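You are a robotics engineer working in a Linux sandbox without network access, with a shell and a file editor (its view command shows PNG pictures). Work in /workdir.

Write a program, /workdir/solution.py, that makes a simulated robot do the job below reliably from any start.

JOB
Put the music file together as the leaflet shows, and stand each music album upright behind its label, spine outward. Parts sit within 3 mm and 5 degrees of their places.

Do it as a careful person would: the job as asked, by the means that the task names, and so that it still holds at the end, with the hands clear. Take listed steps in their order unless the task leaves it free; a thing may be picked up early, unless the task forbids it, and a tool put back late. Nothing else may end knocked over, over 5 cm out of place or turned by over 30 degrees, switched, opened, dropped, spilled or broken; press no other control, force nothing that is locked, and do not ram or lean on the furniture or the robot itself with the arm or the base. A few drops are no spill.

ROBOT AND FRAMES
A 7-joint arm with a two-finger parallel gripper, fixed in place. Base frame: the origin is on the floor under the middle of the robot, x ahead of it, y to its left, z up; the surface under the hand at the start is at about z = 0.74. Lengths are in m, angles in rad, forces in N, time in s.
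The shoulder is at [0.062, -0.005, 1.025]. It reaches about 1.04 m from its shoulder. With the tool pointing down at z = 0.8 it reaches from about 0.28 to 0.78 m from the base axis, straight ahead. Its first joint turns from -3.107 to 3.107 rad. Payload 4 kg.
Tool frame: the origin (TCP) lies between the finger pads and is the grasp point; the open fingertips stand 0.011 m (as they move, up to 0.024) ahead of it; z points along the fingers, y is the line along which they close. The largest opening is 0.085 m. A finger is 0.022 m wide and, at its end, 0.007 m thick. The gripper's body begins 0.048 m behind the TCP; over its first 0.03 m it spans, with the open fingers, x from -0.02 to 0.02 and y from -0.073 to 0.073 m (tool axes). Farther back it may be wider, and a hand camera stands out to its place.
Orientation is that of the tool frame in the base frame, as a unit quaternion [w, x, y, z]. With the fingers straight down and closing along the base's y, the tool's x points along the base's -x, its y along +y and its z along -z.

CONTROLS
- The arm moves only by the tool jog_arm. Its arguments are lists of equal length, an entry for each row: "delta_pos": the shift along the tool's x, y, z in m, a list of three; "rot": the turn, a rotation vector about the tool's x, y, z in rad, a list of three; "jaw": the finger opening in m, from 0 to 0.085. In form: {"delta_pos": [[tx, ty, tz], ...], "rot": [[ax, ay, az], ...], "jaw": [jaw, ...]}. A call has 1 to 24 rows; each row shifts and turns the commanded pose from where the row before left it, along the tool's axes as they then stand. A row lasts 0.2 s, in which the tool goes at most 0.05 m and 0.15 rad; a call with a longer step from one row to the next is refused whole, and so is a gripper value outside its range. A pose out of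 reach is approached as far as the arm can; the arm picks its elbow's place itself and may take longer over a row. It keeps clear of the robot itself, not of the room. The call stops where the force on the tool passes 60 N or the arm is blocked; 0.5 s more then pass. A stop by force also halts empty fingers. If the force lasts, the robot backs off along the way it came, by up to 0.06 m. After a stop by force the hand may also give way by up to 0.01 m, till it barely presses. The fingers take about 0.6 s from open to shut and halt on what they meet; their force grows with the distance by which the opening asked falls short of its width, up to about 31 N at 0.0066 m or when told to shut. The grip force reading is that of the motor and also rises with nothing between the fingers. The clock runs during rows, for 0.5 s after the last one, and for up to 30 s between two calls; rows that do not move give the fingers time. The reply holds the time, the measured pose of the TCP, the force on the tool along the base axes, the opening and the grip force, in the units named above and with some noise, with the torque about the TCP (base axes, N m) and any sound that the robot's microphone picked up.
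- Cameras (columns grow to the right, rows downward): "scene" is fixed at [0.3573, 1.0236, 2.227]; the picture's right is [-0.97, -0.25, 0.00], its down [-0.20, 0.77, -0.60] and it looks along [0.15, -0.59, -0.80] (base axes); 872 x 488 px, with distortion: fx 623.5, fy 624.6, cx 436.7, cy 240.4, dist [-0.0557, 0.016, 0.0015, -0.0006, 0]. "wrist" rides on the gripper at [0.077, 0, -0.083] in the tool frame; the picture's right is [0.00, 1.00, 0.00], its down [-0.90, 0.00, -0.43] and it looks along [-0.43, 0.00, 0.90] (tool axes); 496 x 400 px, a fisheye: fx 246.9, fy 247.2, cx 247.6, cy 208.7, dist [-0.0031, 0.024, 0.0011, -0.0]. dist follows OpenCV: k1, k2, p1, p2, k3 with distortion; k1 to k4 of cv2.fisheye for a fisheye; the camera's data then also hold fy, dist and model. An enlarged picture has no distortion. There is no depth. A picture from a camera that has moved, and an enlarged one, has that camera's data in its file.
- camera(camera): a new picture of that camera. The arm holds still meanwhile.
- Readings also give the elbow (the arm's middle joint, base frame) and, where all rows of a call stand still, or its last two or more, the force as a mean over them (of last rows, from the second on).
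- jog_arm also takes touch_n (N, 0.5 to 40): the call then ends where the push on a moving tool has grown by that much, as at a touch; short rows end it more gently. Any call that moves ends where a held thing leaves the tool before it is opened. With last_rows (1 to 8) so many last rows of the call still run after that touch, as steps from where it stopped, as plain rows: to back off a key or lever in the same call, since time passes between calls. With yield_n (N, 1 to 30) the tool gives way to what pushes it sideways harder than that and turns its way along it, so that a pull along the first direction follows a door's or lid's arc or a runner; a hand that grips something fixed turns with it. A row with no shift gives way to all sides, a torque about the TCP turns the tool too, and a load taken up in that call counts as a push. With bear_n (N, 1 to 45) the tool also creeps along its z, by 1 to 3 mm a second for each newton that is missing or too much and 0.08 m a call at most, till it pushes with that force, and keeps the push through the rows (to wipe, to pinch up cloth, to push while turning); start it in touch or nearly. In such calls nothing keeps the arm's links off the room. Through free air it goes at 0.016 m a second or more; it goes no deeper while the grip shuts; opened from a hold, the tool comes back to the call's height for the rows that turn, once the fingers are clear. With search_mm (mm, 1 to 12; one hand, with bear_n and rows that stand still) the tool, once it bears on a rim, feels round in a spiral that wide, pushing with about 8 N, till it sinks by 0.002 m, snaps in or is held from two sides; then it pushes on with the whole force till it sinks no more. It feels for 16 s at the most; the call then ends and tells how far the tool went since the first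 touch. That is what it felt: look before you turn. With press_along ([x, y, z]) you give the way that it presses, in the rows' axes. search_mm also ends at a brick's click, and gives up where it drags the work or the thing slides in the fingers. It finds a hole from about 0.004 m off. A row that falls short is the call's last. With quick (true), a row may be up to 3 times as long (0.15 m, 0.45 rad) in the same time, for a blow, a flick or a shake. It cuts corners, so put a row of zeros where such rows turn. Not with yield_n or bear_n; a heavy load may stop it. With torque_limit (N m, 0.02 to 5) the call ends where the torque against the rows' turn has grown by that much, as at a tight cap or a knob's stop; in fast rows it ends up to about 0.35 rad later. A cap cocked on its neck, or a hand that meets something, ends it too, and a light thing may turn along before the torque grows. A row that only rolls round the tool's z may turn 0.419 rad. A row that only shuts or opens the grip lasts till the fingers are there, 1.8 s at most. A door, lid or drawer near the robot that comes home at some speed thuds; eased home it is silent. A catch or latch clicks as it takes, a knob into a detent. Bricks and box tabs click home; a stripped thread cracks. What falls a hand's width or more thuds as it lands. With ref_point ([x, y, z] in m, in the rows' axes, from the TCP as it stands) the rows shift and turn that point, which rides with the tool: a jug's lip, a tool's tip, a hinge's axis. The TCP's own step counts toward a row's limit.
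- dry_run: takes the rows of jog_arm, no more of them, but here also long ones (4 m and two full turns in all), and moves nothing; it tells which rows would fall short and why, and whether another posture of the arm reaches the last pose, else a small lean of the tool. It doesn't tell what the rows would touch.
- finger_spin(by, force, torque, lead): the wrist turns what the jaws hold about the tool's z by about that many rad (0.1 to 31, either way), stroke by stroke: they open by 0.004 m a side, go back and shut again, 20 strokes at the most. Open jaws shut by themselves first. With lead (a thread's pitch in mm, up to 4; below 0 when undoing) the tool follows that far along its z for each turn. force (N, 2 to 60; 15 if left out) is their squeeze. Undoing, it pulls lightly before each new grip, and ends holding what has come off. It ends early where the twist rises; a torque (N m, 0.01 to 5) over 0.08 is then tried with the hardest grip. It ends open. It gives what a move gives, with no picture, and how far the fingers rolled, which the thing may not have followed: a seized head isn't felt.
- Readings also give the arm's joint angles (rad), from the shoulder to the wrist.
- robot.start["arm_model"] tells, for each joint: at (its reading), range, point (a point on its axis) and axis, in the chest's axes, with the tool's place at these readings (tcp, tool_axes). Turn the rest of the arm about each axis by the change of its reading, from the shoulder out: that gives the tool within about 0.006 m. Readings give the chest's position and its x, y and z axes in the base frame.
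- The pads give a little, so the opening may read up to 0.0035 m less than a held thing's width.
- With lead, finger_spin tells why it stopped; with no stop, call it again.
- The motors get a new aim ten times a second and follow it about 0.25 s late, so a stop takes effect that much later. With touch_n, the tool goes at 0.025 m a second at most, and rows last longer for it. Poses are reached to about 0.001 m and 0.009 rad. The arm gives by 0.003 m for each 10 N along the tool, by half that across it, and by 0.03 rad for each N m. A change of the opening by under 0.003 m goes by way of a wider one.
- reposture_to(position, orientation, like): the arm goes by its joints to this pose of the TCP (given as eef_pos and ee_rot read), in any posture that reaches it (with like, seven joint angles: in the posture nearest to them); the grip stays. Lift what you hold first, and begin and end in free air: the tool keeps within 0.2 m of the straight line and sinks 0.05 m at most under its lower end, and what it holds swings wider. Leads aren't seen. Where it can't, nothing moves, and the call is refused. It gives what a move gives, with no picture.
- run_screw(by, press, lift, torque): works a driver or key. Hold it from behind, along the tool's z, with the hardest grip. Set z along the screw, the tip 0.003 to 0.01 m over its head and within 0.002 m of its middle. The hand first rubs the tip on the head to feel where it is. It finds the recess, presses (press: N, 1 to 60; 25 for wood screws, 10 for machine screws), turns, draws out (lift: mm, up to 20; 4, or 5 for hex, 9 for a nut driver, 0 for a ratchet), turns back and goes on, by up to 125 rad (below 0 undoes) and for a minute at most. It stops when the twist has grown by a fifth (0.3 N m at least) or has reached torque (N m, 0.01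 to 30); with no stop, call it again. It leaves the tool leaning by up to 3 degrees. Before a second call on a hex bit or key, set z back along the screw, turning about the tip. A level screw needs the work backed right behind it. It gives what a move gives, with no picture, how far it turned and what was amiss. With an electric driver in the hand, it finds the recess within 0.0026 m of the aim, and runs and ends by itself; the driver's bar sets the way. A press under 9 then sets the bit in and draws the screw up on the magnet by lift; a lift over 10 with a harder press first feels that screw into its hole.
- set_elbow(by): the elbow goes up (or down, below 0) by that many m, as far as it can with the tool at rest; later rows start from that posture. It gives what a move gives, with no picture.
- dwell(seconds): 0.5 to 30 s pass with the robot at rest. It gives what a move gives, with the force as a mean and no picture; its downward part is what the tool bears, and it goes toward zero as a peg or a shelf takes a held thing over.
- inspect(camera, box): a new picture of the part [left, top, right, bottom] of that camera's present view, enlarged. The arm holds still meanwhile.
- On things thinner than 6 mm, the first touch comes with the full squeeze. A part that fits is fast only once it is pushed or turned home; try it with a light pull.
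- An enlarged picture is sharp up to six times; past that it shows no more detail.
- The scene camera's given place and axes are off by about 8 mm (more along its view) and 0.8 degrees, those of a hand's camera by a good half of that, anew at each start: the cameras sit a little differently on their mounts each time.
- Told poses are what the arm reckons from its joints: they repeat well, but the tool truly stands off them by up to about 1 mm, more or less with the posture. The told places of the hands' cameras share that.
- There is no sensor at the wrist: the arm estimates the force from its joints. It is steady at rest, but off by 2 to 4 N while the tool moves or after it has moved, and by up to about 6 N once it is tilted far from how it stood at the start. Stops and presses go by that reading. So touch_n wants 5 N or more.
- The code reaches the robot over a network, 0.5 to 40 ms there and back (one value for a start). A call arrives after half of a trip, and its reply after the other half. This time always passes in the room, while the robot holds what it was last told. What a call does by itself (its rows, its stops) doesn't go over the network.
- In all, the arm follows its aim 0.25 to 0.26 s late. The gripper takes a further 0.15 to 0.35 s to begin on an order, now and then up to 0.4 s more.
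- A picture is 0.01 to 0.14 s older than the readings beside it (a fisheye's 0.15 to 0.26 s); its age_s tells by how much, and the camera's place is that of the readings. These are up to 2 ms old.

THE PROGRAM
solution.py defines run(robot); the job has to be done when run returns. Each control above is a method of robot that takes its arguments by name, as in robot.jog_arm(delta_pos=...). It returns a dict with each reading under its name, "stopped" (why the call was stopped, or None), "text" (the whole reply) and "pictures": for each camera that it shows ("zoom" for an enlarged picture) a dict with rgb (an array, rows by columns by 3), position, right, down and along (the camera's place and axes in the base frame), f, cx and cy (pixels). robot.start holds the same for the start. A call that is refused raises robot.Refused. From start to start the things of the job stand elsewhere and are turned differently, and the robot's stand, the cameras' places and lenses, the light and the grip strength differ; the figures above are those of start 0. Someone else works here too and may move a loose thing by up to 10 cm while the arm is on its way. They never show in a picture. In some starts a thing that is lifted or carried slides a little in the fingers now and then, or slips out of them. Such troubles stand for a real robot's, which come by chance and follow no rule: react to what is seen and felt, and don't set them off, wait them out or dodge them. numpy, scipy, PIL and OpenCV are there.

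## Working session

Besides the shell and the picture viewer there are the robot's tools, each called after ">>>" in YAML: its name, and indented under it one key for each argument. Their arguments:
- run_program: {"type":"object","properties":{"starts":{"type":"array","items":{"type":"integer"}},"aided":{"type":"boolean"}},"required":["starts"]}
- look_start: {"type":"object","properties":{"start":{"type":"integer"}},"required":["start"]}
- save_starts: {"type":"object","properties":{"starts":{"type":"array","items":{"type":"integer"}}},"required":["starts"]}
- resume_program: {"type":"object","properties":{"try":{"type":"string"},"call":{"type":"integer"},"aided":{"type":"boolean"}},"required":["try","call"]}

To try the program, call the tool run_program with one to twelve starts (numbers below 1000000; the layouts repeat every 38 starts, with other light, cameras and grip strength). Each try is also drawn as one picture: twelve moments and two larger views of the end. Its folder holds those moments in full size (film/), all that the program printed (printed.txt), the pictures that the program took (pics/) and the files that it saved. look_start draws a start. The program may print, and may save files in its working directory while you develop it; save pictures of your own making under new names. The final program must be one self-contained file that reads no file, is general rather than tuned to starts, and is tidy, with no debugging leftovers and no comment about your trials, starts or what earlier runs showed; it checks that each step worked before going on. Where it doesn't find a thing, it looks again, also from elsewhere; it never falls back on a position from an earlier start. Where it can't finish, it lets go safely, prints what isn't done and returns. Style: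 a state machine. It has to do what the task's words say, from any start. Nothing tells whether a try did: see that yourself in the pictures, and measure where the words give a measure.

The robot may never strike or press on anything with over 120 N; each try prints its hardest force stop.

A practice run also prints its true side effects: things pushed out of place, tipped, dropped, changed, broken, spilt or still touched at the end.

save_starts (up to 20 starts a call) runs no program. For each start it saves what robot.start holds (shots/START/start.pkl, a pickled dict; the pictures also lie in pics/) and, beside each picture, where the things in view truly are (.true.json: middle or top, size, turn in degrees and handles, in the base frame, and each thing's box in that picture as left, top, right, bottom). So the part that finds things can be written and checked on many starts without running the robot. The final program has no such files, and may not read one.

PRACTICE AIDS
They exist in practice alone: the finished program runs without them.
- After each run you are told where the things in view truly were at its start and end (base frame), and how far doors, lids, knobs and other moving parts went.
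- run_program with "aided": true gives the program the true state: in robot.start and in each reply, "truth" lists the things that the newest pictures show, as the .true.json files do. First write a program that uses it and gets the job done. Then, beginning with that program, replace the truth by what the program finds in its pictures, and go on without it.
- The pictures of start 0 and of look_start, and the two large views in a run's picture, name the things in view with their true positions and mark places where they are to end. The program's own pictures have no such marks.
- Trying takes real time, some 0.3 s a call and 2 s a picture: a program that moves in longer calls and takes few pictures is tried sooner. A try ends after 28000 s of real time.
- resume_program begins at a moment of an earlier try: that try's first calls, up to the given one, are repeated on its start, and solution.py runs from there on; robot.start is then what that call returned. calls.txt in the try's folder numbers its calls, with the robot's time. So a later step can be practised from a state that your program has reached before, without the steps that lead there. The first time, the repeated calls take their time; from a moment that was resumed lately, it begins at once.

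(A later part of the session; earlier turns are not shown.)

```bash
cd /workdir/dev; cat t32.py; cat sub.py; cat z_debug.py; cat x/r6.py; cat ev.sh; ls ../ ; ls ../tries 2>/dev/null | tail -30
```

```text
exec(open('/workdir/dev/t25.py').read().split("if __name__")[0])
import copy,re
def framed(shape):
    shape = copy.deepcopy(shape)
    (x, y, _), front, rear = shape.size / 2, shape.boxes[0, 1, 2], shape.size[2]
    for side in (-y, y):
        shape.edge((-x, side, 0), (-x, side, front), (1, 0, 0), int(front / 10))
        shape.edge((x, side, 0), (x, side, rear), (-1, 0, 0), int(rear / 10))
        shape.edge((-x, side, 0), (x, side, 0), (0, 0, 1), 14)
    return shape
for run in ('036_start41','036_start48','036_start55','036_start60','035_start50','036_start93','036_start66','036_start53'):
    B=[l for l in open(f'runs/{run}/log.txt') if '  board v' in l][:4 if run[-2:] in('55','60') else 2]
    for l in B:
        n=int(re.search(r' v(\d+)',l)[1]); c,r=[np.array(x.split(),float) for x in re.findall(r'\[([^\]]*)\]',l)[:2]]
        vs=[L(run,k) for k in range(n-7,n+1)]; v=vs[-1]; p=v.p; F=p['file']; shape=v.kind.shape
        if shape is PANEL: continue
        solids=[((STANDING if q[1] else KINDS[q[0]]).shape,F@q[3] if q[5] else q[4]) for q in p['parts'] if q[4] is not None]+[(FILE,F),(RACK,p['firsts'][1]*0+shift(*np.mean([f[:3,3] for f in p['firsts'][:5]],0)[:2],F[2,3])),(BOOK_BLOCK,shift(*np.mean([f[:3,3] for f in p['firsts'][10:]],0)[:2],F[2,3]))]
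        h=shift(z=shape.size[2]/2); M=F@twist(np.r_[c,r]); t0=time.time(); FS=framed(shape)
        def er(P):
            c=(P@h)[:3,3]; T=min(tr(v,'file divider' if shape is DIVIDER else 'music album'),key=lambda t:norm(np.multiply(t['centre'],1e3)-c))
            return f"{(c-np.multiply(T['centre'],1e3)).round(1)} tilt {np.degrees(np.arccos(P[2,2]))-T['tilt']:.1f}"
        s0=fit(FS,M@inv(h),vs,(0.01,)*6,(1.0,),solids)[1]
        out=[fit(FS,g@inv(h),vs,(3,3,3,3,3,3),(3,2,1.2),solids) for g in scatter(M,(3,3,3,3,2,2),15)]
        Q,s=max(out,key=lambda o:o[1])
        print(run,n,v.kind.name[:3],er(M@inv(h)),round(s0,2),'->',er(Q),round(s,2),round(time.time()-t0,1))
def sub(p,pairs):
    p='/workdir/dev/'+p; s=open(p).read()
    for a,b in pairs:
        if isinstance(a,tuple):
            assert s.count(a[0])==1,(a[0],s.count(a[0])); i=s.index(a[0]); j=s.index(a[1],i); s=s[:i]+b+s[j:]
        else:
            assert s.count(a)==1,(a,s.count(a)); s=s.replace(a,b)
    open(p,'w').write(s)


# ================================================================ DEV WRAPPER (not part of the final program)
import pickle, builtins, traceback
np.set_printoptions(precision=1, suppress=True, linewidth=220)
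class D: n = 0; t = 0; truth = []; job = None; last = {}; stop_after = None; until = None
def log(*a):
    with open('log.txt', 'a') as f: builtins.print(f'{D.t:5.0f}', *a, file=f)
def print(*a): log('PRINT', *a); builtins.print(f'{D.t:.0f}', *a)
NAMES = {'mirror panel': 'mirror panel', 'divider': 'file divider', 'label': 'file label', 'album': 'music album'}
def terr(name, shape, pose):
    c = apply(pose, (0, 0, shape.size[2] / 2)); L = [t for t in D.truth if t['name'] == name]
    if not L: return ''
    t = min(L, key=lambda t: norm(np.multiply(t['centre'], 1e3) - c))
    return f"err {c - np.multiply(t['centre'], 1e3)} tyaw {t['yaw']} tilt {t['tilt']}"
def perr(part, pose=None): return terr(NAMES[part.kind.name], part.kind.shape, part.pose if pose is None else pose)
def pz(P): return np.r_[P[:3, 3], heading(P)]
def wrap(cls, name, after=None, before=None):
    f = getattr(cls, name) if cls else globals()[name]
    def g(*a, **k):
        if before: before(*a, **k)
        r = f(*a, **k)
        if after: after(r, *a, **k)
        return r
    setattr(cls, name, g) if cls else globals().__setitem__(name, g)
def note(reply):
    D.t = reply.get('t', D.t)
    if reply.get('truth'): D.truth = reply['truth']
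    for l in reply.get('text', '').split('\n'):
        if 'heard' in l: log('   SOUND', l[:120])
class Spy:
    def __init__(s, r): s.r = r; s.start = r.start; s.Refused = r.Refused
    def __getattr__(s, n):
        def f(**k):
            drop = n == 'jog_arm' and dropping(s, k)
            try: o = getattr(s.r, n)(**k)
            except s.r.Refused as e: log('   REFUSED', n, str(e)[:200]); raise
            note(o)
            if drop: a = D.job.arm; a.read(o); a.aim, a.holding = a.pose, False; D.job.part.troubles = min(D.job.part.troubles, 3); raise Dropped('test')
            if o['stopped']: log('   STOP', n, o['stopped'].split(';')[0][:110], 'F', o.get('contact_force'))
            if 'short' in o['text']: log('   SHORT', o['text'][:200])
            if n == 'reposture_to' and abs(np.subtract(o['joint angles'], k['like'])).max() > 0.3: log('   POSTURE', np.round(k['like'], 2).tolist(), o['joint angles'])
            return o
        return f
def saved(v, eye, picture):
    D.n += 1; j = D.job
    pickle.dump(dict(pic=picture, w=eye.arm.opening / 1e3, lens=eye.lens.copy(), balance=eye.balance, truth=D.truth,
        file=j and j.file, held=j and j.held, part=j and j.part and (j.part.kind.name, j.part.kind is STANDING, j.part.colour, j.part.pose),
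        parts=j and [(p.kind.name, p.kind is STANDING, p.colour, p.goal, p.pose, p.done) for p in j.parts], homes=j and [p.home for p in j.parts], firsts=j and [p.first for p in j.parts], fallen=j and j.fallen, slots=j and j.album_slots, extra=j and getattr(j, 'faces', None)), open(f'v{D.n:03d}.pkl', 'wb'))
wrap(Eye, 'view', saved)
wrap(Scan, 'best', lambda r, *a, **k: D.last.__setitem__('scan', max(round(r[1], 2), D.last.get('scan', 0))) or D.last.setdefault('scans', []).append(round(r[1], 2)))
wrap(None, 'fit', lambda r, *a, **k: D.last.setdefault('fit', []).append(round(float(r[1]), 2)))
wrap(Job, 'look_in_hand', lambda r, j, drops: log('   sag', f'v{D.n}', np.round([drops[r[1].argmax()], r[1].max()], 2).tolist()))
wrap(None, 'read_order', lambda r, *a, **k: log('   order', f'v{D.n}', r))
wrap(None, 'calibrate', lambda r, v, p, lens: log('   cal', np.round(lens, 2).tolist(), pz(r[0]), round(r[1], 2), terr('music file', FILE, r[0]), take()))
def take():
    s = f"v{D.n} scan {D.last.get('scan')} fit {D.last.get('fit')}"; D.last.clear(); return s
wrap(Job, 'measure', lambda r, j, p, *a: log('   measure', take(), pz(p.pose), perr(p)))
wrap(Job, 'track_file', lambda r, j, v: log('   file', take(), pz(j.file), terr('music file', FILE, j.file)))
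wrap(Job, 'check_hold', lambda r, j: log('   hold', take(), 'grip', inv(j.held)[:3, 3], perr(j.part, j.arm.aim @ j.held)))
wrap(Job, 'verify', lambda r, j, p, v: log('   verify', p.name(), take(), untwist(inv(j.file @ p.goal) @ p.pose), p.done, perr(p)))
wrap(Job, 'react', lambda r, j, s, t: log('   REACT', take(), '->', r.name))
def surveyed(r, j):
    log('   scores', f'v{D.n}', D.last.get('scans')); D.last.clear()
    for p in j.parts:
        if not p.done: log('     ', p.name(), None if p.pose is None else (pz(inv(j.file) @ p.pose), perr(p)))
    if D.stop_after == 'survey': raise SystemExit
wrap(Job, 'survey', surveyed)
_feel = Job.feel_down
def feel(j, path, start, end, *a, **k):
    D.forces = []
    try:
        for h in _feel(j, path, start, end, *a, **k): D.forces.append(f'BEAR@{h:.0f}'); yield h
    finally: log('   feel', start, ' '.join(D.forces[-26:])); D.forces = None
Job.feel_down = feel; D.forces = None
wrap(Job, 'bring', lambda r, j, *a, **k: D.forces is not None and D.forces.append(f'{j.arm.force[2]:.1f}'))
wrap(Job, 'lower', lambda r, j, *a: log('   lower', round(r, 1), 'F', j.arm.force))
for _s in State:
    if _s is not State.DONE: wrap(Job, _s.name.lower(), before=lambda j, _s=_s: log(_s.name, j.part.name() if j.part else '', j.arm.joints, take() if D.last else ''))
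wrap(Job, 'find_rack', lambda r, j: log('   rack', take(), pz(inv(j.file) @ j.rack)))
wrap(None, 'find_colour', lambda r, *a: log('   spot', f'v{D.n}', r[0], round(float(r[1]), 2)))
wrap(None, 'fit_outline', lambda r, *a: log('   outline', f'v{D.n}', r[0][:3, 3], round(r[1], 2)))
wrap(None, 'right_way_up', lambda r, *a: log('   fallen top', np.round(r[:3, 2], 2).tolist(), 'tilt', round(np.degrees(np.arccos(r[2, 2]))), 'x', np.round(r[:3, 0], 2).tolist(), terr('file label', LABEL, r)))
wrap(Job, 'plan_label_grip', lambda r, j: log('   plan', r[2].name, r[1], 'tip', apply(inv(j.fallen) @ r[0], (0, 0, fingertip(r[1]))), 'z', np.round(r[0][:3, 2], 2).tolist(), 'x', np.round(r[0][:3, 0], 2).tolist()))
wrap(Job, 'pick_up_label', lambda r, j: log('   picked', round(j.arm.opening, 1), j.arm.joints))
wrap(Job, 'pick_up_board', lambda r, j: log('   picked', round(j.arm.opening, 1), j.arm.joints))
def relpose(j, P): return f"{(inv(j.file) @ P @ shift(z=j.part.kind.shape.size[2] / 2))[:3, 3]} rot {untwist(inv(j.file) @ P)[3:]} tilt {np.degrees(np.arccos(min(1, P[2, 2]))):.0f}"
wrap(Job, 'search_board', lambda r, j: log('   board', f'v{D.n}', relpose(j, j.fallen), perr(j.part, j.fallen), 'cover', D.last.pop('cover', None), r.name))
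wrap(None, 'evolve', lambda r, *a: D.last.__setitem__('cover', round(r[1], 3)))
wrap(Job, 'plan_board_grip', lambda r, j: log('   plan', r[2], 'tip', apply(inv(j.fallen) @ r[0], (0, 0, 24)), 'askew', round(norm(untwist(inv(j.fallen) @ r[0] @ r[1])[3:])), 'z', np.round(r[0][:3, 2], 2).tolist(), 'x', np.round(r[0][:3, 0], 2).tolist(), 'lean', round(leaning(inv(r[1])))))
wrap(Arm, 'grip', lambda r, a, o: D.job and D.job.fallen is not None and log('   grip', o, '->', round(a.opening, 1), a.force))
D.drops = None; D.state = None
def dropping(s, k):
    j = D.job
    if not (D.drops and D.state in ('CARRY', 'STAND_UP') and j.arm.holding): return False
    what = D.drops(j)
    if what is None: return False
    P = j.arm.aim
    for i, (d, r) in enumerate(zip(k['delta_pos'], k['rot'])):
        P = P @ twist(np.r_[np.multiply(d, 1e3), np.degrees(r)]); Q = inv(j.file) @ P @ j.held
        if (Q[2, 3] > what[1] if what[0] == 'z' else abs(Q[1, 3]) < what[1] or i == len(k['rot']) - 1 and abs(Q[1, 3]) < 75):
            n = min(len(k['rot']), i + 4); k['delta_pos'], k['rot'] = k['delta_pos'][:n] + [[0, 0, 0]] * 4, k['rot'][:n] + [[0, 0, 0]] * 4
            k['jaw'] = k['jaw'][:i] + [(j.part.kind.shape.size[1] + 4) / 1e3] * (n - i + 4)
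            for q in k: k[q] = k[q][:24]
            log('   TESTDROP', what, Q[:3, 3]); j.part.tests = getattr(j.part, 'tests', 0) + 1
            return True
    return False
wrap(Job, 'fly_to', lambda r, j, *a: log('   place', (inv(j.file) @ r)[:3, 3], j.arm.joints))
RESUME = []
def restore(robot):
    def when(e): return [float(l.split()[1]) for l in open(f'/workdir/runs/{e[0]}/calls.txt') if l.split()[0] == str(e[1])][0]
    run, call, view, state, *more = min(RESUME, key=lambda e: abs(when(e) - robot.start['t']))
    start = pickle.load(open(f"/workdir/shots/{run.split('start')[1].split('_')[0]}/start.pkl", 'rb'))
    spy = Spy(robot); spy.start = {**start, **{k: v for k, v in robot.start.items() if k != 'pictures'}}
    job = Job(spy); D.job = job; note(robot.start)
    p = pickle.load(open(f'/workdir/runs/{run}/v{view:03d}.pkl', 'rb'))
    job.eye.lens[:], job.eye.balance, job.file = p['lens'], p['balance'], p['file']
    K = {'mirror panel': MIRROR, 'divider': WALL, 'label': TAG, 'album': LYING}
    job.parts = [Part(STANDING if q[1] else K[q[0]], q[2], q[3], q[4], q[4], q[5]) for q in p['parts']]
    first = next(f['parts'] for f in (pickle.load(open(f'/workdir/runs/{run}/v{n:03d}.pkl', 'rb')) for n in range(15, 60)) if f['part']) if not p.get('homes') else None
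    for q, h in zip(job.parts, p.get('homes') or [f[4] for f in first]): q.home = h
    for q, f in zip(job.parts, next(f['parts'] for f in (pickle.load(open(f'/workdir/runs/{run}/v{n:03d}.pkl', 'rb')) for n in range(15, 60)) if f['part']) if not p.get('firsts') else [[0] * 4 + [f] for f in p['firsts']]): q.first = f[4] if p.get('firsts') or f[4] is None else f[4]
    job.album_slots = p.get('slots') or [q.pose @ shift(x=-30) for q in job.parts if q.kind is LYING][:1]
    if p['part']: job.part = [q for q in job.parts if q.kind.name == p['part'][0] and q.colour == p['part'][2] and (q.pose is p['part'][3] or (q.pose is not None and p['part'][3] is not None and np.allclose(q.pose, p['part'][3])))][0]
    job.held, job.surveys = p['held'], 1
    job.arm.holding = bool(robot.start['grip_force'] > 15 and 1.2 < job.arm.opening < 17); job.arm.jaw = 0 if job.arm.holding else round(job.arm.opening)
    return job, State[state], more
def run(robot):
    D.job = None
    if RESUME: job, state, more = restore(robot)
    else: job, state, more = Job(Spy(robot)), State.FIND_FILE, ()
    D.job = job
    try:
        for f in more: f(job)
        while state is not State.DONE:
            D.state = state.name
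            try: state = getattr(job, state.name.lower())()
            except (Trouble, robot.Refused, ValueError) as trouble:
                if not isinstance(trouble, Trouble): print('BUG', traceback.format_exc()[-400:])
                state = job.react(state, trouble)
            if D.until and D.until(job, state): break
    except SystemExit: pass
    except Exception: print(traceback.format_exc()[-900:])
    for t in D.truth: log('END', t['name'], t['centre'], t['yaw'], t['tilt'])
def stop(job): D.until = lambda j, s: s.name == 'CHOOSE' and j.part.done
def lost(job): job.arm.holding = False; job.arm.jaw = 20; job.part.pose = None; job.part.dropped = True
def drops(*seq):
    def f(job): D.drops = lambda j: seq[getattr(j.part, 'tests', 0)] if getattr(j.part, 'tests', 0) < len(seq) else None
    return f
RESUME = [('032_start63', 250, 65, 'SEARCH_BOARD', stop, lost), ('032_start66', 582, 138, 'SEARCH_BOARD', stop, lost)]
#!/bin/bash
# events of a run between two times
grep -E "^ *[0-9]+ " runs/$1/log.txt | awk -v a=$2 -v b=$3 '$1>=a && $1<=b' | grep -v -E "REACT|STOP jog_arm stopped in row [0-9]+: the force on the tool changed" | cut -c1-${4:-190} | head -${5:-60}
dev
pics
runs
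shots
solution.py
start0
```

```bash
cd /workdir; for r in 63 93; do echo == $r; grep -E "SHORT|REFUSED|PRINT|POSTURE|plan |place |WITHDRAW" runs/036_start$r/log.txt | cut -c1-230 | awk 'NR<=22'; done
```

```text
== 63
  419 PRINT grasp (yellow label): it has slid too far in the fingers
  419    REACT v74 scan None fit None -> WITHDRAW
  419 WITHDRAW yellow label [ 0.8  0.8 -0.   1.5  0.   0.9  0.7] 
  715 PRINT grasp (yellow album): it has slid too far in the fingers
  715    REACT v127 scan None fit None -> WITHDRAW
  715 WITHDRAW yellow album [-0.7  0.5 -0.   1.6 -0.3  0.9  0.8] 
  844 PRINT carry (red album): test
  844    REACT v140 scan None fit None -> WITHDRAW
  844 WITHDRAW red album [-0.2  0.1 -0.2  1.3  0.   1.4  0. ] 
  897    plan 26 tip [ -5.    0.  181.3] askew 0 z [0.01, -0.01, -1.0] x [1.0, -0.02, 0.01] lean 0
  932    POSTURE [-0.67, 0.3, 0.0, 0.92, -0.0, 1.92, 0.67] [-0.222, 0.309, 0.021, 0.906, 0.0, 1.918, 0.225]
  932 PRINT stand_fallen (red album): the part left the fingers
  932    REACT v148 scan None fit None -> WITHDRAW
  932 WITHDRAW red album [-0.2  0.3  0.   0.9  0.   1.9  0.2] 
  935    SHORT t: 934.8
  935 PRINT withdraw (red album): the arm fell short
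  935    REACT v148 scan None fit None -> WITHDRAW
  935 WITHDRAW red album [-0.2  0.4  0.   0.7 -0.   2.1  0.2] 
  936    SHORT t: 936.2
  936 PRINT withdraw (red album): the arm fell short
  936    REACT v148 scan None fit None -> WITHDRAW
  936 WITHDRAW red album [-0.2  0.3  0.   0.7  0.   2.   0.2] 
== 93
  676 PRINT carry (yellow album): test
  676    REACT v121 scan None fit None -> WITHDRAW
  676 WITHDRAW yellow album [-0.6  0.1 -0.1  1.4 -0.1  1.4  0.5] 
  712    plan 26 tip [ -5.    0.  181.3] askew 0 z [-0.01, 0.23, -0.97] x [1.0, 0.0, -0.0] lean 0
  754    place [ -48.4 -357.1    6.5] [-0.8  0.7 -0.   0.9  0.   1.6  0.8]
  775 WITHDRAW yellow album [-0.8  0.7 -0.   1.1  0.   1.3  0.8] 
  904 PRINT carry (red album): test
  904    REACT v142 scan None fit None -> WITHDRAW
  904 WITHDRAW red album [-0.4  0.  -0.2  1.4 -0.1  1.4  0.3] 
  941    plan 26 tip [ -5.    0.  181.3] askew 0 z [0.01, 0.01, -1.0] x [1.0, -0.0, 0.01] lean 0
  977    place [ -48.3 -311.1    5.8] [-0.7  0.6 -0.   1.   0.   1.5  0.7]
  998 WITHDRAW red album [-0.7  0.6 -0.   1.3  0.   1.2  0.7] 
 1037 PRINT check (red album): it does not sit in its place
 1037    REACT v157 scan None fit None -> WITHDRAW
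 1037 WITHDRAW red album [-0.4 -0.1 -0.3  2.1 -0.3  0.5  0.3] 
 1072 PRINT check (red album): it does not sit in its place
 1072    REACT v164 scan None fit None -> WITHDRAW
 1072 WITHDRAW red album [-0.3 -0.1 -0.1  2.1 -0.2  0.5  0.3] 
 1109 PRINT check (red album): it does not sit in its place
 1109    REACT v171 scan None fit None -> WITHDRAW
 1109 WITHDRAW red album [-0.2 -0.1 -0.1  2.1 -0.2  0.5  0.3] 
 1236 PRINT carry (green album): test
```

```bash
cd /workdir; dev/ev.sh 036_start63 890 940 200 20; echo; dev/ev.sh 036_start93 998 1150 200 44; grep -E "SHORT|REFUSED|POSTURE" runs/036_start93/log.txt | head -8 | cut -c1-200; grep -n -B12 -m1 "arm fell short" runs/036_start93/log.txt | cut -c1-200
```

```text
  897    board v148 [ -55.4 -139.2  102.6] rot [-0.3 -0.4 -1.3] tilt 1 err [-1.4  0.8 -3.4] tyaw -91.0 tilt 0 cover 0.289 PICK_UP_BOARD
  897 PICK_UP_BOARD red album [-0.9  0.1 -0.9  1.7  0.1  1.2  3.1] 
  897    plan 26 tip [ -5.    0.  181.3] askew 0 z [0.01, -0.01, -1.0] x [1.0, -0.02, 0.01] lean 0
  926    grip 0 -> 14.0 [-0.3  0.1  0.6]
  930    picked 14.0 [-0.2  0.4  0.   1.5  0.   1.3  0.2]
  930 STAND_FALLEN red album [-0.2  0.4  0.   1.5  0.   1.3  0.2] 
  931    SOUND heard: thud
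  932    STOP reposture_to the held thing left the tool F [-3.7, 2.8, -0.5]
  932    POSTURE [-0.67, 0.3, 0.0, 0.92, -0.0, 1.92, 0.67] [-0.222, 0.309, 0.021, 0.906, 0.0, 1.918, 0.225]
  932 PRINT stand_fallen (red album): the part left the fingers
  932 WITHDRAW red album [-0.2  0.3  0.   0.9  0.   1.9  0.2] 
  934    grip 19 -> 18.8 [-3.   1.9 -0.4]
  935    SHORT t: 934.8
  935 PRINT withdraw (red album): the arm fell short
  935 WITHDRAW red album [-0.2  0.4  0.   0.7 -0.   2.1  0.2] 
  936    grip 19 -> 18.8 [-1.5  3.  -1.4]
  936    SHORT t: 936.2
  936 PRINT withdraw (red album): the arm fell short
  936 WITHDRAW red album [-0.2  0.3  0.   0.7  0.   2.   0.2] 
  937    grip 19 -> 18.8 [-2.   1.7 -2. ]

  998    grip 36 -> 36.5 [ 1.1  0.1 -1.4]
  998 WITHDRAW red album [-0.7  0.6 -0.   1.3  0.   1.2  0.7] 
  998    grip 36.5 -> 36.5 [ 1.4 -0.2 -1.1]
 1001 LOCATE red album [-0.7  0.6 -0.   1.1  0.   1.5  0.7] 
 1004    measure v151 scan 0.87 fit [1.0] [ 473.7 -360.8  752.2   -0.1] err [-0.3  0.2 -0.8] tyaw -90.0 tilt 0
 1005    measure v152 scan 0.58 fit [0.97] [ 473.6 -360.8  752.2   -0.1] err [-0.4  0.2 -0.8] tyaw -90.0 tilt 0
 1005 GRASP red album [-0.9  0.4 -0.   1.5 -0.3  1.   1. ] 
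 1012    sag v153 [-0.7, 0.64]
 1012    hold v153 scan None fit [1.0] grip [  0.2  -0.2 200.4] err [-0.3  0.4  0.8] tyaw -90.0 tilt 0
 1012 CARRY red album [-0.9  0.4 -0.   1.5 -0.3  1.   1. ] 
 1018    file v154 scan None fit [0.77] [522.3 -49.4 747.6   0. ] err [-1.7  0.6  0.1] tyaw -90.0 tilt 0
 1018    sag v155 [0.8, 0.48]
 1018    hold v155 scan None fit [1.0] grip [  0.2  -0.3 201.2] err [-1.2  0.9 -0.4] tyaw -90.0 tilt 0
 1018 INSERT red album [-0.4  0.  -0.2  1.4 -0.1  1.4  0.3] 
 1030    lower -1.7 F [ 1.9 -1.2 -4.2]
 1032 CHECK red album [-0.4  0.2 -0.2  1.8 -0.   0.8  0.2] 
 1037    file v157 scan None fit [0.69] [522.7 -49.6 747.    0. ] err [-1.3  0.4 -0.5] tyaw -90.0 tilt 0
 1037    verify red album v157 scan 0.6 fit [0.99, 1.0, 0.55] [-5.2 -0.2 -1.4 -0.   0.1  0. ] False err [-5.9  0.2 -1.4] tyaw -90.0 tilt 0
 1037 PRINT check (red album): it does not sit in its place
 1037 WITHDRAW red album [-0.4 -0.1 -0.3  2.1 -0.3  0.5  0.3] 
 1038 LOCATE red album [-0.4 -0.1 -0.3  2.1 -0.3  0.5  0.3] 
 1041    measure v158 scan 0.91 fit [1.0] [523.7 -81.3 757.6   0. ] err [-1.2  0.7 -1.4] tyaw -90.0 tilt 0
 1043    measure v159 scan 0.59 fit [1.0] [523.8 -81.6 757.6  -0. ] err [-1.   0.4 -1.4] tyaw -90.0 tilt 0
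 1043 GRASP red album [-0.3  0.2 -0.   1.8 -0.1  0.8  0.3] 
 1049    sag v160 [-0.11, 0.52]
 1049    hold v160 scan None fit [0.8] grip [  0.2  -0.1 201.2] err [-1.2  0.5 -0.6] tyaw -90.0 tilt 0
 1049 CARRY red album [-0.3  0.2 -0.   1.8 -0.1  0.8  0.3] 
 1054    file v161 scan None fit [0.72] [522.4 -48.7 747.6   0. ] err [-1.6  1.3  0.1] tyaw -90.0 tilt 0
 1054    sag v162 [-0.0, 0.44]
 1054    hold v162 scan None fit [0.8] grip [  0.2  -0.1 201.2] err [-0.9  1.5 -0. ] tyaw -90.0 tilt 0
 1054 INSERT red album [-0.3  0.  -0.   1.4 -0.1  1.4  0.3] 
 1066    lower -1.7 F [ 1.8 -1.  -3.3]
 1068 CHECK red album [-0.3  0.2 -0.   1.8 -0.1  0.8  0.3] 
 1072    file v164 scan 0.33 fit [0.67, 0.67] [523.  -49.4 746.7   0.1] err [-1.   0.6 -0.8] tyaw -90.0 tilt 0
 1072    verify red album v164 scan 0.55 fit [0.99, 0.9, 0.54] [-4.3  1.1 -1.7 -0.   0.1 -0.1] False err [-4.7  0.7 -2. ] tyaw -90.0 tilt 0
 1072 PRINT check (red album): it does not sit in its place
 1072 WITHDRAW red album [-0.3 -0.1 -0.1  2.1 -0.2  0.5  0.3] 
 1074 LOCATE red album [-0.3 -0.1 -0.1  2.1 -0.2  0.5  0.3] 
 1078    measure v165 scan 0.9 fit [1.0] [524.1 -80.  756.9   0.1] err [-0.7  1.  -2.1] tyaw -90.0 tilt 0
 1080    measure v166 scan 0.59 fit [1.0] [524.2 -80.2 756.9  -0. ] err [-0.6  0.8 -2.1] tyaw -90.0 tilt 0
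 1080 GRASP red album [-0.2  0.2  0.   1.8 -0.1  0.8  0.3] 
 1086    sag v167 [-0.65, 0.53]
 1086    hold v167 scan None fit [0.85] grip [ -0.2  -0.3 200.4] err [-0.4  0.1 -0.5] tyaw -90.0 tilt 0
 1086 CARRY red album [-0.2  0.2  0.   1.8 -0.1  0.8  0.3] 
 1311    SHORT t: 1311.1
 1311    REFUSED reposture_to it found no way there; nothing moved
 1312    SHORT t: 1312.4
 1313    SHORT t: 1313.2
 1313    REFUSED reposture_to it found no way there; nothing moved
 1314    SHORT t: 1313.9
 1315    SHORT t: 1314.7
 1315    REFUSED reposture_to it found no way there; nothing moved
433-gripper_width: 0.0139
434-grip_force: 44.6
435-joint angles: [-1.609
436- 1311    REFUSED reposture_to it found no way there; nothing moved
437- 1312    SHORT t: 1312.4
438-eef_pos: [0.2559, -0.2289, 1.1964]
439-ee_rot: [-0.228, 0.974, 0.001, 0.003]
440-contact_force: [2.2, 1.8, -6.0]
441-moment: [0.08, -0.04, 0.39]
442-gripper_width: 0.0139
443-grip_force: 45.1
444-joint angles: [-1.
445: 1312 PRINT stand_fallen (green album): the arm fell short
```

```bash
cd /workdir; grep -c REFUSED runs/03[2-6]*/log.txt | grep -v ":0"; for f in $(grep -l REFUSED runs/03[2-6]*/log.txt); do echo $f; grep -E "^ *[0-9]+ " $f | grep -B2 -A2 -m2 REFUSED | cut -c1-170; done | head -70
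```

```text
runs/032_start71/log.txt:1
runs/032_start93/log.txt:2
runs/035_start50/log.txt:2
runs/035_start53/log.txt:2
runs/035_start66/log.txt:1
runs/035_start93/log.txt:2
runs/036_start53/log.txt:3
runs/036_start55/log.txt:1
runs/036_start66/log.txt:2
runs/036_start93/log.txt:16
runs/032_start71/log.txt
  660    hold v134 scan None fit [0.8] grip [ -0.4   0.3 133.7] err [-0.1 -0.4 -0.3] tyaw -90.0 tilt 90
  660 STAND_UP yellow album [-0.7  1.1  0.   0.4 -0.1  1.5  0.7] 
  670    REFUSED reposture_to it found no way there; nothing moved
  691    feel 70 -0.7 -1.1 -2.4 -3.3 -1.1 -1.6 -1.3 -1.1 -0.3 -1.1 -1.6 -0.5 -1.7
  696    STOP jog_arm stopped in row 10: the force on the tool changed by as much as was asked F [2.5, -1.5, 2.2]
runs/032_start93/log.txt
    0 FIND_FILE  [-0.8  0.8 -1.7  1.6  0.8  1.7  2.3] 
   18 CALIBRATE  [-0.5  0.1  0.1  1.5 -0.2  1.2  0.6] v4 scan 0.48 fit None
   43    REFUSED reposture_to it found no way there; nothing moved
   63    cal [-1.35, -2.46, -0.93, -0.18, -0.23, 0.25, -0.5] [523.2 -49.2 746.4   0. ] 0.94 err [-0.8  0.8 -1.1] tyaw -90.0 tilt 0 v10 scan 0.67 fit [0.97, 0.92, 0.91, 0.
   63 READ_LEAFLET  [ 0.2  0.  -0.   2.   0.1  0.8 -0.2] 
--
  997 CHOOSE green album [-0.3 -0.2 -0.5  2.2  0.   0.5 -0.2] 
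  997 LOCATE purple album [-0.3 -0.2 -0.5  2.2  0.   0.5 -0.2] 
  997    REFUSED reposture_to it found no way there; nothing moved
 1001    measure v163 scan 0.57 fit [0.93] [ 504.5 -268.   752.4    0.1] err [-0.5  1.  -0.6] tyaw -90.0 tilt 90
 1003    measure v164 scan 0.39 fit [0.91] [ 503.6 -268.2  752.4    0. ] err [-1.4  0.8 -0.6] tyaw -90.0 tilt 90
runs/035_start50/log.txt
  952 STAND_FALLEN yellow album [-0.7  0.6 -0.   0.4  0.   2.1  0.7] 
  953    SHORT t: 953.0
  953    REFUSED reposture_to it found no way there; nothing moved
  959    place [ -17.1 -357.     6.5] [-1.2  1.  -0.1  2.  -2.   1.4  3.1]
  977    feel 70 -2.2 -2.0 -1.9 -2.3 -3.1 -3.6 -3.8 -3.6 -3.9 -3.1 -3.0 -3.6 -4.0
--
 1512    picked 14.0 [ 0.6  1.   0.2  2.2 -1.4 -1.6 -1.6]
 1512 STAND_FALLEN red album [ 0.6  1.   0.2  2.2 -1.4 -1.6 -1.6] 
 1514    REFUSED reposture_to it found no way there; nothing moved
 1520    place [ -13.3 -311.1    5.7] [ 1.5 -0.8  1.8  1.8 -2.5 -0.4  0.2]
 1539    feel 70 -3.4 -3.5 -2.6 -2.4 -2.7 -2.4 -2.6 -3.2 -3.3 -3.1 -2.9 -3.6 -3.4
runs/035_start53/log.txt
  173 PICK_UP_BOARD copper mirror panel [1.3 0.5 0.  1.2 0.1 1.5 1.8] 
  173    plan 24 tip [-61.4  -3.8  98.2] askew 24 z [0.8, 0.07, -0.59] x [0.04, -1.0, -0.06] lean 75
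  189    REFUSED reposture_to it found no way there; nothing moved
  203    grip 0 -> 0.0 [-3.6 -4.7  1.2]
  204    grip 24 -> 23.9 [-3.6 -4.   1.2]
--
  267 PICK_UP_BOARD copper mirror panel [1.5 0.4 0.  1.3 0.1 1.5 1.6] 
  267    plan 36 tip [-52.    8.4 119. ] askew 36 z [0.46, -0.44, -0.77] x [0.59, 0.8, -0.11] lean 90
  267    REFUSED reposture_to it found no way there; nothing moved
  288    SHORT t: 288.0
  288 PRINT pick_up_board (copper mirror panel): the arm fell short
runs/035_start66/log.txt
  791    picked 13.9 [-0.3  0.7  0.   1.   0.3  1.3  0.3]
  791 STAND_FALLEN yellow album [-0.3  0.7  0.   1.   0.3  1.3  0.3] 
  794    REFUSED reposture_to it found no way there; nothing moved
  800    place [ -20.3 -357.8    6.6] [-1.3  1.  -0.2  2.  -2.   1.3  3.1]
  818    feel 70 -4.8 -3.6 -6.6 -4.1 -5.9 -6.2 -6.2 -5.5 -5.7 -5.1 -6.0 -5.5 -4.7
runs/035_start93/log.txt
  167 PICK_UP_BOARD copper mirror panel [1.4 0.3 0.  1.4 0.1 1.4 1.8] 
  167    plan 16 tip [65.3 -0.  91. ] askew 0 z [-0.17, -0.98, 0.02] x [0.82, -0.16, -0.55] lean 90
  182    REFUSED reposture_to it found no way there; nothing moved
  196    grip 0 -> 0.0 [ 1.1  2.9 -0.2]
  197    grip 16 -> 15.9 [1.1 3.  0.1]
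--
  256 PICK_UP_BOARD copper mirror panel [ 1.6  0.2 -0.   1.5  0.1  1.4  1.4] 
  256    plan 16 tip [  1.5  -0.  131.7] askew 0 z [0.78, -0.32, -0.54] x [-0.31, -0.94, 0.11] lean 0
  271    REFUSED reposture_to it found no way there; nothing moved
  274    SHORT t: 274.5
  274 PRINT pick_up_board (copper mirror panel): the arm fell short
runs/036_start53/log.txt
  892 PICK_UP_BOARD red album [-0.   0.  -0.2  1.8  0.   1.2  2.9] 
  892    plan 32 tip [-47.7   3.  167.9] askew 12 z [0.91, -0.39, 0.09] x [0.4, 0.9, -0.19] lean 75
  904    REFUSED reposture_to it found no way there; nothing moved
  914    SHORT t: 914.2
  914 PRINT pick_up_board (red album): the arm fell short
--
  972 PICK_UP_BOARD red album [ 0.3 -0.1  0.1  1.9  0.   1.2  2.9] 
  972    plan 32 tip [-51.1   3.  101.1] askew 12 z [0.78, -0.61, 0.12] x [-0.62, -0.78, 0.1] lean 60
  987    REFUSED reposture_to it found no way there; nothing moved
```

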